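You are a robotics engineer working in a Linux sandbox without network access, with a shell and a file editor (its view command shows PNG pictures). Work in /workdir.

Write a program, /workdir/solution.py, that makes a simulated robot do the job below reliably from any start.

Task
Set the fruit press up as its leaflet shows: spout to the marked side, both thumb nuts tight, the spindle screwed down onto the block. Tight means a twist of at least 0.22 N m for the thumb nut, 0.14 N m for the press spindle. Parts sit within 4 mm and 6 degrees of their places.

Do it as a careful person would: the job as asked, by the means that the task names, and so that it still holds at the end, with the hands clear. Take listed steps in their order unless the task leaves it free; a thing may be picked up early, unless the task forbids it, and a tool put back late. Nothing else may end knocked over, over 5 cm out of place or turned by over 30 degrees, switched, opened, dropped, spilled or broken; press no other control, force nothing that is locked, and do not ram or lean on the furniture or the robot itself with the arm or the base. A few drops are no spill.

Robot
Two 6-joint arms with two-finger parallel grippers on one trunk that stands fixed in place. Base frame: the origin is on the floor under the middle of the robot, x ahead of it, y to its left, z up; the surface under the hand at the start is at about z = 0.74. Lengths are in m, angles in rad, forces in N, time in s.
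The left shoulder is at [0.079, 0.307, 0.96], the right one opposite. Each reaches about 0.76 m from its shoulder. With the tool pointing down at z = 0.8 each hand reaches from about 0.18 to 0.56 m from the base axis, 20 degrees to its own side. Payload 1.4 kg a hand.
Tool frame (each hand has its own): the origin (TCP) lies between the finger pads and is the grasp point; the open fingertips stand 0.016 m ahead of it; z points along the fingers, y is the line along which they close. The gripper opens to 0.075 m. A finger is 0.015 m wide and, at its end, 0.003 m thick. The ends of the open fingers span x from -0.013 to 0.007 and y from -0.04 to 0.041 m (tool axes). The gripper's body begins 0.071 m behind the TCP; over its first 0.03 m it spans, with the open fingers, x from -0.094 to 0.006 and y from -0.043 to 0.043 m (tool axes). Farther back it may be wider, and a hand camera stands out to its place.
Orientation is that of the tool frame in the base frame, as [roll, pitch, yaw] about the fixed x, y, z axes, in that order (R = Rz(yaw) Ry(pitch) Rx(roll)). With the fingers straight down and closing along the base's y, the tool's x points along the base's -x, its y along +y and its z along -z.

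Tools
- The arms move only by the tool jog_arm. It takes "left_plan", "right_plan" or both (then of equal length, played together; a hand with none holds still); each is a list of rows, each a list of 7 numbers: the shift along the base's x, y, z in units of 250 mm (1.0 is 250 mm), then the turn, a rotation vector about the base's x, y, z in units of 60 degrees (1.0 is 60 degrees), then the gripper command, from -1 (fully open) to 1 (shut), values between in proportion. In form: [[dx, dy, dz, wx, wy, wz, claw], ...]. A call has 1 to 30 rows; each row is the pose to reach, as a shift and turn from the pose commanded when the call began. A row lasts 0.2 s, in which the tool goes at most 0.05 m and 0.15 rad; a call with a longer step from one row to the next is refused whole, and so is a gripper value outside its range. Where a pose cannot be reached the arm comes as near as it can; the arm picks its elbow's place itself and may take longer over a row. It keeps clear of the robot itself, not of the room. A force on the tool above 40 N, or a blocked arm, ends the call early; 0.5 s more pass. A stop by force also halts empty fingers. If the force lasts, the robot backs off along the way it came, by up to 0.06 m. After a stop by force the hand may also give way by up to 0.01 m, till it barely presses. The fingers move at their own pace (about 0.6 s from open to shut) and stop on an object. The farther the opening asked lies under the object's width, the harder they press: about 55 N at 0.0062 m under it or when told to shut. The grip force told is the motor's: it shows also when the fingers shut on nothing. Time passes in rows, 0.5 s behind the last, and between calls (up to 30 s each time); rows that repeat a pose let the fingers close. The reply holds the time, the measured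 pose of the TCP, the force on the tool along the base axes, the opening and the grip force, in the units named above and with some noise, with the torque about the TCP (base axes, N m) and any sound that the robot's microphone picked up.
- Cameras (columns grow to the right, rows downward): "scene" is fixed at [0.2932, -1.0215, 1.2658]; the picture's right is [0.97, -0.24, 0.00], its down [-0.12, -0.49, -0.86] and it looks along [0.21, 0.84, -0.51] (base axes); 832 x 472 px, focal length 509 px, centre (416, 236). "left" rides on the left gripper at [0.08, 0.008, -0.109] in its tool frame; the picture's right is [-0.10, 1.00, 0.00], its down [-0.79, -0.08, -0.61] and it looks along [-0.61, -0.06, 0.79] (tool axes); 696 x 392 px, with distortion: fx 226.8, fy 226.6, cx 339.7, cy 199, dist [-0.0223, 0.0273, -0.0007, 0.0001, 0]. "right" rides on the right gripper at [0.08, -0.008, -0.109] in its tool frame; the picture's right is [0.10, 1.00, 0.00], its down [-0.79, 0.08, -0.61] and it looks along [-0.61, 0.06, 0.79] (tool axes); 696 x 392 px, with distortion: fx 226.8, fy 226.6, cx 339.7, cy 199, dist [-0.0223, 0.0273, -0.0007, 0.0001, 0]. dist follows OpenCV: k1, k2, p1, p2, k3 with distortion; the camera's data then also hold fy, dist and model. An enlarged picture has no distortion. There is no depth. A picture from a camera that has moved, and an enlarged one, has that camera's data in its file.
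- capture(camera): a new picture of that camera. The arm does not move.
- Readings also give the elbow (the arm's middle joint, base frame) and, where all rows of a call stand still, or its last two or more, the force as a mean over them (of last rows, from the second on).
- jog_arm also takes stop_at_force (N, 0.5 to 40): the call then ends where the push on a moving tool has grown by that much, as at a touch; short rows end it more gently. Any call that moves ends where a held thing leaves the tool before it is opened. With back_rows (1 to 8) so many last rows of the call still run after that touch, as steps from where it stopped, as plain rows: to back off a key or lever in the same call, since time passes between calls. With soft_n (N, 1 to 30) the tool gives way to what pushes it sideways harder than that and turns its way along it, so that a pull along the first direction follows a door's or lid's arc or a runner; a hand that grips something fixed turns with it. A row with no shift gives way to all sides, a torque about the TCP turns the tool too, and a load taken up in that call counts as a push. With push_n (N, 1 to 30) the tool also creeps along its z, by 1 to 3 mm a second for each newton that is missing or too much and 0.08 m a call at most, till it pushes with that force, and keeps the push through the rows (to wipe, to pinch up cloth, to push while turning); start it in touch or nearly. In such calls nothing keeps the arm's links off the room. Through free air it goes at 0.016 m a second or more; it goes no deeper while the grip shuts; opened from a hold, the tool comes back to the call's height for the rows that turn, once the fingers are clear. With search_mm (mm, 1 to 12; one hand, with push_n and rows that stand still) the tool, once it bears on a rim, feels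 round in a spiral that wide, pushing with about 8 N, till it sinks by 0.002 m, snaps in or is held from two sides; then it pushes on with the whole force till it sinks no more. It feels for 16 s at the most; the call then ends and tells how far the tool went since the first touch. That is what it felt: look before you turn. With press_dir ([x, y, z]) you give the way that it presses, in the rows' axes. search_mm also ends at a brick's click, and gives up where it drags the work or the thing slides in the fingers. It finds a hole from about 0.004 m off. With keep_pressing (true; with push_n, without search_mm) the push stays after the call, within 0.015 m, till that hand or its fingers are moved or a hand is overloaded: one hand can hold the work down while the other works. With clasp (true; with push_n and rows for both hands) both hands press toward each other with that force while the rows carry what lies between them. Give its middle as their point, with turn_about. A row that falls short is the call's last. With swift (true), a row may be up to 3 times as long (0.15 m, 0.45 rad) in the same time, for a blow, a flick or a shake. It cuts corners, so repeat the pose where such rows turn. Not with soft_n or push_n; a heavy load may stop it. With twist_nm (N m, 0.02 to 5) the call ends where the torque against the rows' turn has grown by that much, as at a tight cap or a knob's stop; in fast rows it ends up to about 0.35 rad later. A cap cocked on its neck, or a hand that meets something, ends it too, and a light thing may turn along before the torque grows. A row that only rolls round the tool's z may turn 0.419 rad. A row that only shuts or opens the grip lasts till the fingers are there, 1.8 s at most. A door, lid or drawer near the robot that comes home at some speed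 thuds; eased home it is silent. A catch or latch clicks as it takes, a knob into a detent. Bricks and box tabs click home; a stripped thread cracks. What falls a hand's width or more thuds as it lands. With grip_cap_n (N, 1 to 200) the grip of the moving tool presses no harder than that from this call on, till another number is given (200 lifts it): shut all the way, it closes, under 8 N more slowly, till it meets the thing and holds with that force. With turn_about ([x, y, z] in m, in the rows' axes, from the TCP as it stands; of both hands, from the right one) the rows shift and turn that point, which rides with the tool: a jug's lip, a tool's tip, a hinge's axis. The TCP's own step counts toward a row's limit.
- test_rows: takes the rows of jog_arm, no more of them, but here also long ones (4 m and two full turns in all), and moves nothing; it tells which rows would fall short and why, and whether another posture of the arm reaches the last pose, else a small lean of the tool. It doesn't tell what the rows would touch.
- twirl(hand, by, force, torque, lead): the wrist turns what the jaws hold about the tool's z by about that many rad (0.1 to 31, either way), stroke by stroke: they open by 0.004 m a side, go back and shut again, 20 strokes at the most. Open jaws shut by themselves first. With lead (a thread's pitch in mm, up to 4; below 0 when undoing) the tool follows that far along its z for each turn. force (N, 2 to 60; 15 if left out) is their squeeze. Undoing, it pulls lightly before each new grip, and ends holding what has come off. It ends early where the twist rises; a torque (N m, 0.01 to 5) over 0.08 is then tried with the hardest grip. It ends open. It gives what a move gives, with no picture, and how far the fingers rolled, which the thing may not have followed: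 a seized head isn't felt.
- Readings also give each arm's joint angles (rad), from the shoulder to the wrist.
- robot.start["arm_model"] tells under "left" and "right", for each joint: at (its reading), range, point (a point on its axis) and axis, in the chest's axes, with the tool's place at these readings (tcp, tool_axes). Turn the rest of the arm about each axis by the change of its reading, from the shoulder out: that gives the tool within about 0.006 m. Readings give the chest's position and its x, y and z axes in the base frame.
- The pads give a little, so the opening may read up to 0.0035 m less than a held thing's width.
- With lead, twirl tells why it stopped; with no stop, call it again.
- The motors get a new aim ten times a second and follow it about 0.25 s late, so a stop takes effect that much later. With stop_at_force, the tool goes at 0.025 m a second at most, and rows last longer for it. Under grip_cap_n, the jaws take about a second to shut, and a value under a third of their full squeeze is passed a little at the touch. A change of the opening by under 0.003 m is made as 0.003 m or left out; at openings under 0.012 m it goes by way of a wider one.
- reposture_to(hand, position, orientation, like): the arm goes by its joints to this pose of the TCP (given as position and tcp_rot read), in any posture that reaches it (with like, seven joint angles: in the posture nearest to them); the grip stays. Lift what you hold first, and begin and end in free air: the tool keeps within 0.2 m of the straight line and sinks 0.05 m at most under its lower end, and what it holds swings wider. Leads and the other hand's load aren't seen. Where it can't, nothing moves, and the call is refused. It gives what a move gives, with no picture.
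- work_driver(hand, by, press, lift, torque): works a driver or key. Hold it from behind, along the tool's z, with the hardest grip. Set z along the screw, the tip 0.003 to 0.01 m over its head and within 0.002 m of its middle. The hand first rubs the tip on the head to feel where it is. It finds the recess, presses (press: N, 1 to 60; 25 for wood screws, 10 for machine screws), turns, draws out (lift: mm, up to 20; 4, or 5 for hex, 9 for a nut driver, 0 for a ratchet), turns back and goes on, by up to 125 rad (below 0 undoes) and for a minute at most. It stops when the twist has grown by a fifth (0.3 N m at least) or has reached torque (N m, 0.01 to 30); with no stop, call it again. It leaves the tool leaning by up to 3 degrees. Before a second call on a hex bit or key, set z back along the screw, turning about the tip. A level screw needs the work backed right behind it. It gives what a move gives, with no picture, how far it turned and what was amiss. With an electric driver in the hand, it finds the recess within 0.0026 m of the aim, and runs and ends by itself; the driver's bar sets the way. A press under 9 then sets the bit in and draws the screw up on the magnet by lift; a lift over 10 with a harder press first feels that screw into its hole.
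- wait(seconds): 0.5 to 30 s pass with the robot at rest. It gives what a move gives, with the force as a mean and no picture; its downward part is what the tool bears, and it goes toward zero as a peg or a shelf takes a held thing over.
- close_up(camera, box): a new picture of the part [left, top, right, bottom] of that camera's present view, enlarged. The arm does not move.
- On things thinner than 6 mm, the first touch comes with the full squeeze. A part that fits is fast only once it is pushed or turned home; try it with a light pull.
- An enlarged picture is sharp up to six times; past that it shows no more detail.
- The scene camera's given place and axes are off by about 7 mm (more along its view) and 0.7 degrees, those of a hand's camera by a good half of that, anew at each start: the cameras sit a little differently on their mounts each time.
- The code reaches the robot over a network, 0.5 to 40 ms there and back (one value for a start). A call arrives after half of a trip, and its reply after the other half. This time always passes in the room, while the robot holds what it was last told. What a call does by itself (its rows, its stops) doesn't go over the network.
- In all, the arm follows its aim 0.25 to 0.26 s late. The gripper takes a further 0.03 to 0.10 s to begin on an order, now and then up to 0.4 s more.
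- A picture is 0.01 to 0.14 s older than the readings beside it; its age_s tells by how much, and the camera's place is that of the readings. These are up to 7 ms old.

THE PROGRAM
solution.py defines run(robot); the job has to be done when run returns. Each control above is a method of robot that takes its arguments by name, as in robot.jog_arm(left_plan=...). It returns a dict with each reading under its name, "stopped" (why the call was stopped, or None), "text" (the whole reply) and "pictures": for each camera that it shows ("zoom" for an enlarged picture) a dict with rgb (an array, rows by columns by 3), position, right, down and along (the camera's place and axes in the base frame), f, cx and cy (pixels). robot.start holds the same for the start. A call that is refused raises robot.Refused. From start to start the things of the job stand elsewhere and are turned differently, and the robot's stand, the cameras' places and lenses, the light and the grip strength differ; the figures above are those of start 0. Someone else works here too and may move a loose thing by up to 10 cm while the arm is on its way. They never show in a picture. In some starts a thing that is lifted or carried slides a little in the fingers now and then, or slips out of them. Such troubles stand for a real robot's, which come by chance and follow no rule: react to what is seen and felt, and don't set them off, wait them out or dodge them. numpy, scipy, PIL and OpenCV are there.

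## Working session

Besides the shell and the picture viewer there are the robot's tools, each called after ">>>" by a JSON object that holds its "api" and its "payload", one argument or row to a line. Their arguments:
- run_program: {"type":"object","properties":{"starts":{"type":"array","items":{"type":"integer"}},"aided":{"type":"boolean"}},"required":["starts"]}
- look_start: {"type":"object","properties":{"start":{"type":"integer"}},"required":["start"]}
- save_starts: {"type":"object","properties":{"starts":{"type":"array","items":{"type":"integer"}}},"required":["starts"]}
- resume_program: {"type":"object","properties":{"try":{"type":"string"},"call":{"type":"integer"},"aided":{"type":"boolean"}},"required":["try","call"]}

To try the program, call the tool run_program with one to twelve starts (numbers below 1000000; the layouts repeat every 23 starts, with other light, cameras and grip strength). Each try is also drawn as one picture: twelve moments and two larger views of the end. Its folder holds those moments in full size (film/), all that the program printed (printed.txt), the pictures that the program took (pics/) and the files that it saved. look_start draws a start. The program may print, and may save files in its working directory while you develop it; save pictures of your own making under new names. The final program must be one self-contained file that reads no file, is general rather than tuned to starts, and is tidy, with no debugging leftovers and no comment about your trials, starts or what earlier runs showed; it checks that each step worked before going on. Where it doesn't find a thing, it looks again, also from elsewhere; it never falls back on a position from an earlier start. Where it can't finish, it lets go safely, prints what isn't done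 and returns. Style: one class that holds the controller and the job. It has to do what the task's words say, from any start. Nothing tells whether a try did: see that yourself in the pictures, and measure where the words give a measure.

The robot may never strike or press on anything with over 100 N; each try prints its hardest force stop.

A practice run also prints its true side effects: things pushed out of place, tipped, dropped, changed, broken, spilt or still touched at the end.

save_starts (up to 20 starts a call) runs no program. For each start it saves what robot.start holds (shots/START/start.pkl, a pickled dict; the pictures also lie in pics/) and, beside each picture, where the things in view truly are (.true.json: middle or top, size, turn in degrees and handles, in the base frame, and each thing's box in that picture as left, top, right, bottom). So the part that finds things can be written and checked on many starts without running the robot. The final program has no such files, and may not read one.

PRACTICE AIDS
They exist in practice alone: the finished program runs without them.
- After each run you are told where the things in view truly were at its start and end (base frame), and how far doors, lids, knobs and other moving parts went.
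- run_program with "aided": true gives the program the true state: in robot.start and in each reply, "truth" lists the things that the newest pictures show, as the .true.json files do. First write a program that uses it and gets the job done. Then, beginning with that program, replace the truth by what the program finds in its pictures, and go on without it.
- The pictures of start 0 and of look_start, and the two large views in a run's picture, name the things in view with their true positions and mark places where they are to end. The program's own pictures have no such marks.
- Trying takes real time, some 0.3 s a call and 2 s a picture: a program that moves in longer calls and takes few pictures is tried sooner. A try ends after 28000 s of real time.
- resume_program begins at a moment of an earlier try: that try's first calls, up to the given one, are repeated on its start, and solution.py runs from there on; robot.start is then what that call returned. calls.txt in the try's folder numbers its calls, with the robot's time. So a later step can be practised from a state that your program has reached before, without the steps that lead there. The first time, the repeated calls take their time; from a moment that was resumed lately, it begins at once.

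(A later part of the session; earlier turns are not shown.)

```bash
cd /workdir; cmp solution.py runs/062_start1149/solution.py && cmp solution.py runs/061_start1112/solution.py && echo same; wc -l solution.py; awk 'length>120' solution.py | wc -l; echo '--- forbidden things'; grep -n -i -E "open\(|pickle|truth|np\.load|imread|imwrite|\.save|note\(|todo|debug|trial|start [0-9]|earlier run" solution.py; echo '--- classes / imports / prints'; grep -n -E "^class |^import |^from |^def run|print\(" solution.py; echo '--- comments'; grep -n "#" solution.py; sed -n 1,30p solution.py
```

```text
same
2028 solution.py
0
--- forbidden things
--- classes / imports / prints
7:from itertools import product
9:import cv2
10:import numpy as np
11:from numpy.linalg import inv, norm
12:from scipy.optimize import least_squares
13:from scipy.sparse import csr_matrix
14:from scipy.sparse.csgraph import dijkstra
15:from scipy.spatial import ConvexHull
16:from scipy.spatial.transform import Rotation
847:class Press:
1597:            print(f"Leaving the frame where it is: {mishap}")
1867:                print(f"Trying again: {mishap}")
1987:                print(f"Trying again: {mishap}")
1998:                    print(f"While withdrawing: {mishap}")
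2021:            print("The press is set up.")
2023:            print(f"Giving up: {trouble}. Not done: {', '.join(waiting)}.")
2027:def run(robot):
--- comments
25:# Poses. All of these also take stacks of poses.
101:# Shapes: edges that a camera can match, and solids that block a hand or a view.
220:# The parts of the press. The frame's x runs through its posts; the spout's side is -y.
304:# The poses in which things rest on the table around the origin. A block that fell may lie on its side or its head.
310:# The arm. Joints: base, shoulder, elbow, wrist pitch, wrist swing, roll.
315:STIFF_ELBOW = STRAIGHT + 0.37  # straighter than this, the joints' friction reads as a large force
318:# An arm's errors: six zero errors, six sags, the shift and turn of its stand, the turn of its camera.
462:# Matching a shape's edges to a picture. Round by round, edges are sought within fewer pixels of the outline.
668:# What things look like: their tone against the table's wood, the point in the middle of that patch,
669:# its size, and the turn after which they look the same. Big things come first, as they hide the small ones.
688:# The left arm's base, shoulder and elbow angles from which its camera overlooks the table.
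708:# How the parts are gripped and where they go.
716:DRAW = 0.035  # how far a post is drawn where the frame stands at the end of the arms' reach
719:# Costs in planning: of a grip that only serves to fetch a part, and of a stop on the table for a new grip.
826:# How the threaded parts are turned: where to pinch them, how far down they run, the twist that counts as tight
827:# (with a margin for the joints' friction), the steps of the last turn, and the strokes' lengths in 5 degree units.
853:        self.places, self.lost = {}, {}  # where things are, and where missing ones were last
855:        self.bench = shift(0.5, 0, TABLE_Z) @ turn("z", -PI / 2)  # the middle of the work area: ahead, then the frame
856:        self.fence = (0.25, STUD_TOP)  # how far back and how low an arm may go where things aren't known yet
857:        self.held, self.worker = dict.fromkeys(SIDE), None  # each hand's part with its pose in the tool's axes
858:        self.pickup = None  # the poses of the tool and of the part when that was taken
866:    # Where the arms are.
909:    # Moving.
1065:    # Seeing.
1234:    # Finding.
1406:    # Planning the moves of parts.
1545:    # Moving parts.
1873:    # Screwing.
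1979:    # The job.
"""Sets the fruit press up: pan, basket, plate, block, beam, thumb nuts, spindle.

The hand cameras find each part by matching its outline. The press frame serves as the
reference that corrects the arms' readings. One hand works while the other one watches.
Poses are 4 x 4 matrices in the base frame; a part's origin is the middle of its foot.
"""
from itertools import product

import cv2
import numpy as np
from numpy.linalg import inv, norm
from scipy.optimize import least_squares
from scipy.sparse import csr_matrix
from scipy.sparse.csgraph import dijkstra
from scipy.spatial import ConvexHull
from scipy.spatial.transform import Rotation

PI = np.pi
EYE = np.eye(4)
TABLE_Z = 0.74
SIDE = {"left": 1, "right": -1}
OTHER = {"left": "right", "right": "left"}


# Poses. All of these also take stacks of poses.

def shift(x=0.0, y=0.0, z=0.0):
    offsets = np.stack(np.broadcast_arrays(x, y, z), -1)
    pose = np.zeros(offsets.shape[:-1] + (4, 4)) + EYE
    pose[..., :3, 3] = offsets
```

View /workdir/runs/062_start1133/film.png

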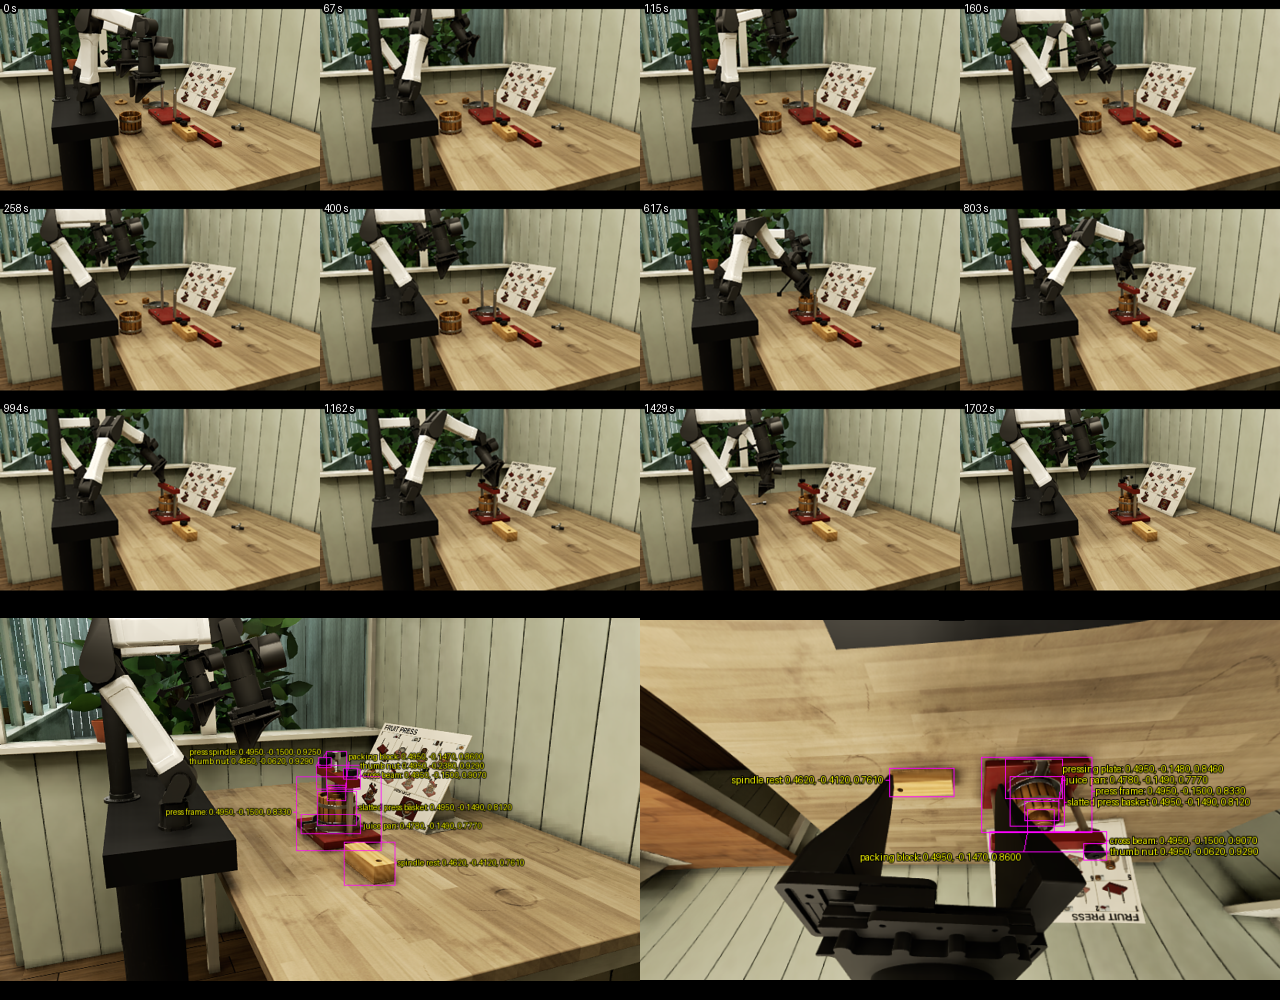

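View /workdir/runs/062_start1130/film.png

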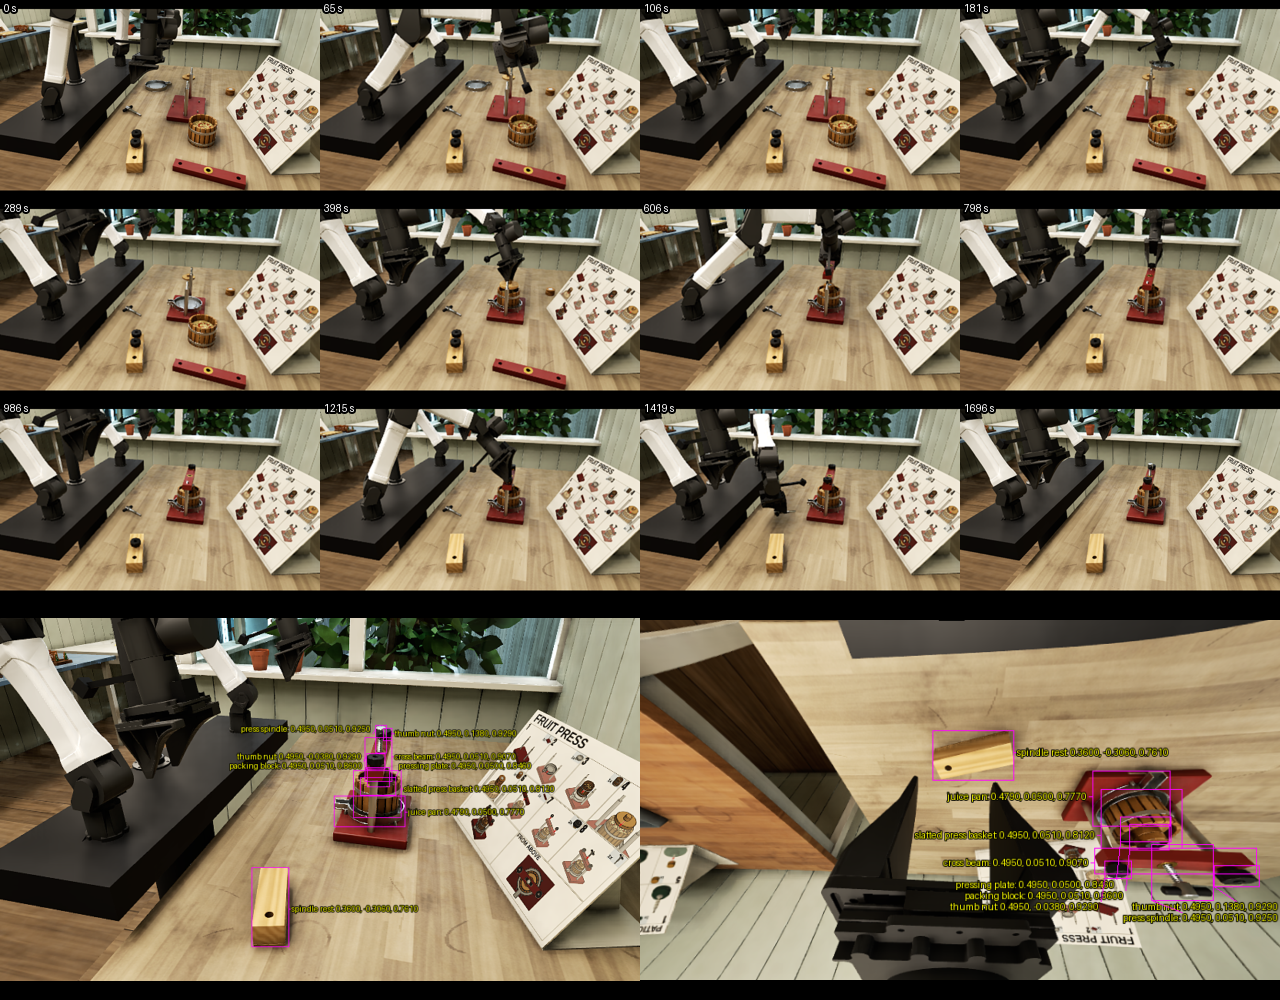

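View /workdir/runs/062_start1132/film.png

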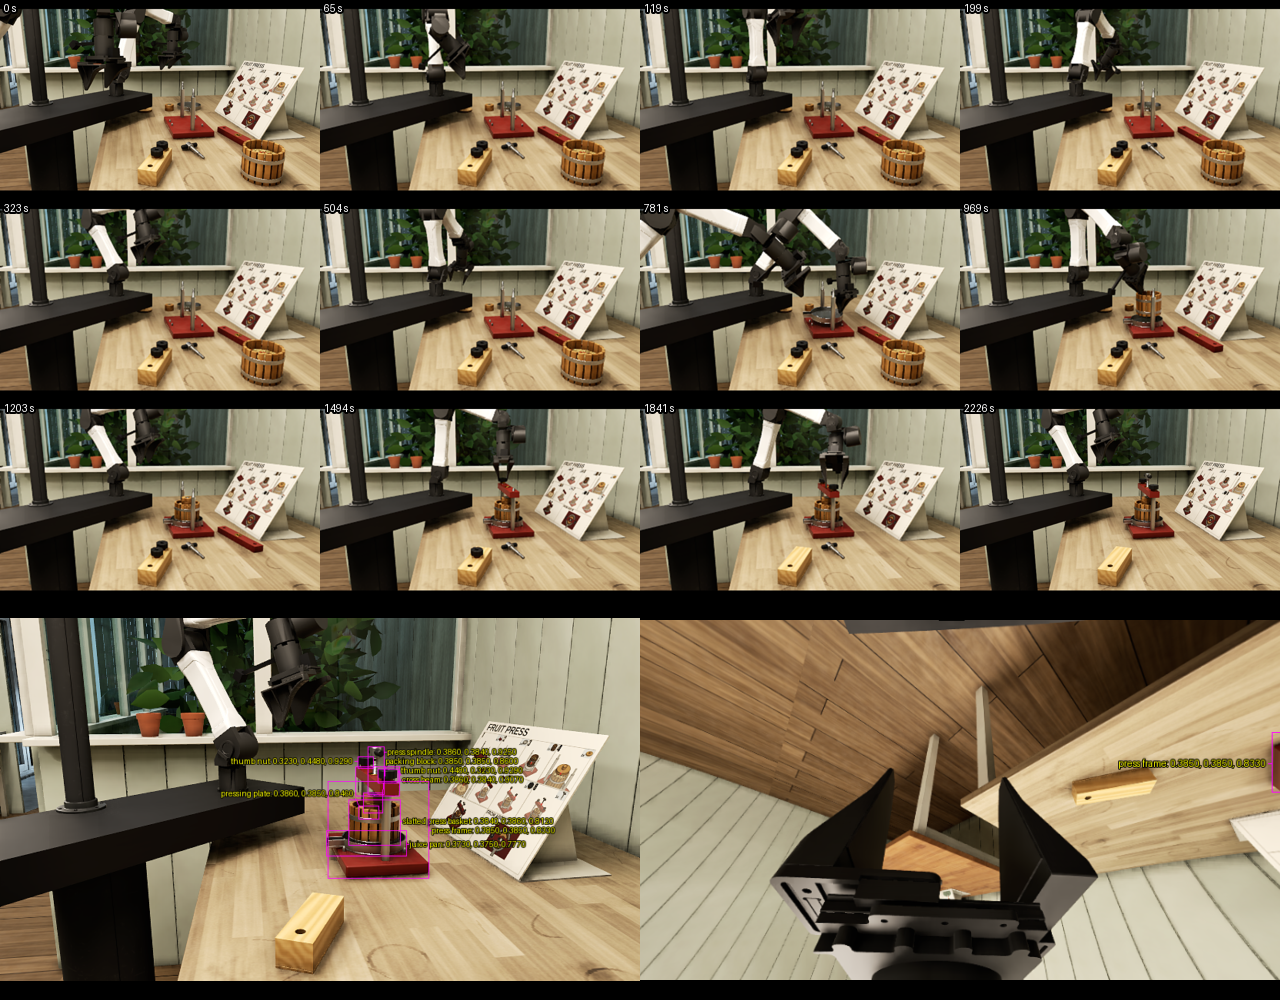

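```bash
cd /workdir; for d in runs/0[3-5]*; do [ -f $d/solution.py ] || continue; if grep -q "class Spy" $d/solution.py; then k=dev; else k=tidy; fi; echo "$(basename $d) $k $(md5sum < $d/solution.py | cut -c1-6) calls=$(wc -l < $d/calls.txt) | $(tail -1 $d/printed.txt | cut -c1-110)"; done | grep -E " tidy |^05[67]"; echo
```

```text
044_start1012 tidy bf4415 calls=1140 | The press is set up.
044_start1013 tidy bf4415 calls=1087 | The press is set up.
044_start1014 tidy bf4415 calls=1050 | The press is set up.
044_start1016 tidy bf4415 calls=1022 | The press is set up.
044_start1017 tidy bf4415 calls=1163 | The press is set up.
044_start1018 tidy bf4415 calls=1075 | The press is set up.
044_start1019 tidy bf4415 calls=1069 | The press is set up.
044_start1021 tidy bf4415 calls=1065 | The press is set up.
044_start1024 tidy bf4415 calls=1062 | The press is set up.
044_start20 tidy bf4415 calls=1154 | The press is set up.
044_start21 tidy bf4415 calls=1147 | The press is set up.
044_start22 tidy bf4415 calls=1041 | The press is set up.
045_start1015 tidy bf4415 calls=1130 | The press is set up.
045_start1020 tidy bf4415 calls=1071 | The press is set up.
045_start1022 tidy bf4415 calls=1208 | The press is set up.
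045_start1023 tidy bf4415 calls=1190 | The press is set up.
045_start1025 tidy bf4415 calls=1044 | The press is set up.
045_start1026 tidy bf4415 calls=1141 | The press is set up.
045_start1027 tidy bf4415 calls=1101 | The press is set up.
045_start1028 tidy bf4415 calls=631 | Giving up: no hand can reach the beam. Not done: beam, nut 1, nut 2, spindle.
045_start1029 tidy bf4415 calls=1611 | The press is set up.
045_start1030 tidy bf4415 calls=1048 | The press is set up.
045_start1031 tidy bf4415 calls=1160 | The press is set up.
048_start1028 tidy 469fd2 calls=486 | right {'name': 'press frame', 'centre': [0.495, 0.0, 0.833], 'yaw': -90.0, 'tilt': 0}
049_start1028 tidy 469fd2 calls=493 | right {'name': 'press frame', 'centre': [0.495, 0.0, 0.833], 'yaw': -90.0, 'tilt': 0}
050_start1028 tidy 469fd2 calls=498 | right {'name': 'press frame', 'centre': [0.495, 0.0, 0.833], 'yaw': -90.0, 'tilt': 0}
051_start1028 tidy 469fd2 calls=510 | right {'name': 'press frame', 'centre': [0.495, 0.0, 0.833], 'yaw': -90.0, 'tilt': 0}
055_start1100 tidy 8a1507 calls=1220 | The press is set up.
055_start1101 tidy 8a1507 calls=638 | Giving up: no hand can reach the beam. Not done: beam, nut 1, nut 2, spindle.
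055_start1102 tidy 8a1507 calls=1147 | The press is set up.
055_start1103 tidy 8a1507 calls=464 | Giving up: no hand can reach the beam. Not done: beam, nut 1, nut 2, spindle.
055_start1104 tidy 8a1507 calls=1077 | The press is set up.
055_start1105 tidy 8a1507 calls=1089 | The press is set up.
055_start1106 tidy 8a1507 calls=1081 | The press is set up.
055_start1107 tidy 8a1507 calls=1140 | The press is set up.
055_start1108 tidy 8a1507 calls=1121 | The press is set up.
055_start1109 tidy 8a1507 calls=1066 | The press is set up.
055_start1120 tidy 8a1507 calls=1157 | The press is set up.
055_start1121 tidy 8a1507 calls=1283 | The press is set up.
056_start1101 dev f23903 calls=588 | real 1052 sim 660.8 calls 588 in calls 943
056_start1103 dev f23903 calls=529 | real 890 sim 575.4 calls 529 in calls 812
056_start1121 dev f23903 calls=728 | real 1295 sim 864.5 calls 728 in calls 1141
bash: runs/046_start1028/calls.txt: No such file or directory
bash: runs/046_start1051/calls.txt: No such file or directory
bash: runs/046_start1074/calls.txt: No such file or directory
bash: runs/046_start1097/calls.txt: No such file or directory
```

```bash
cd /workdir; for d in runs/0[0-4]*; do [ -f $d/solution.py ] || continue; case $d in runs/04[45]*) continue;; esac; grep -q "class Spy" $d/solution.py && continue; grep -q "truth" $d/solution.py && continue; echo "$(basename $d) lines=$(wc -l < $d/solution.py) calls=$(cat $d/calls.txt 2>/dev/null | wc -l) | $(tail -2 $d/printed.txt 2>/dev/null | tr '\n' ' ' | cut -c1-140)"; done; ls runs | head -12
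```

```text
005_start0 lines=95 calls=42 | -0.6 0.06 -1 0.075 
002_start0
003_start0
004_start0
005_start0
006_start1
007_start1
007_start2
007_start3
007_start4
008_start2
009_start2
010_start2
```

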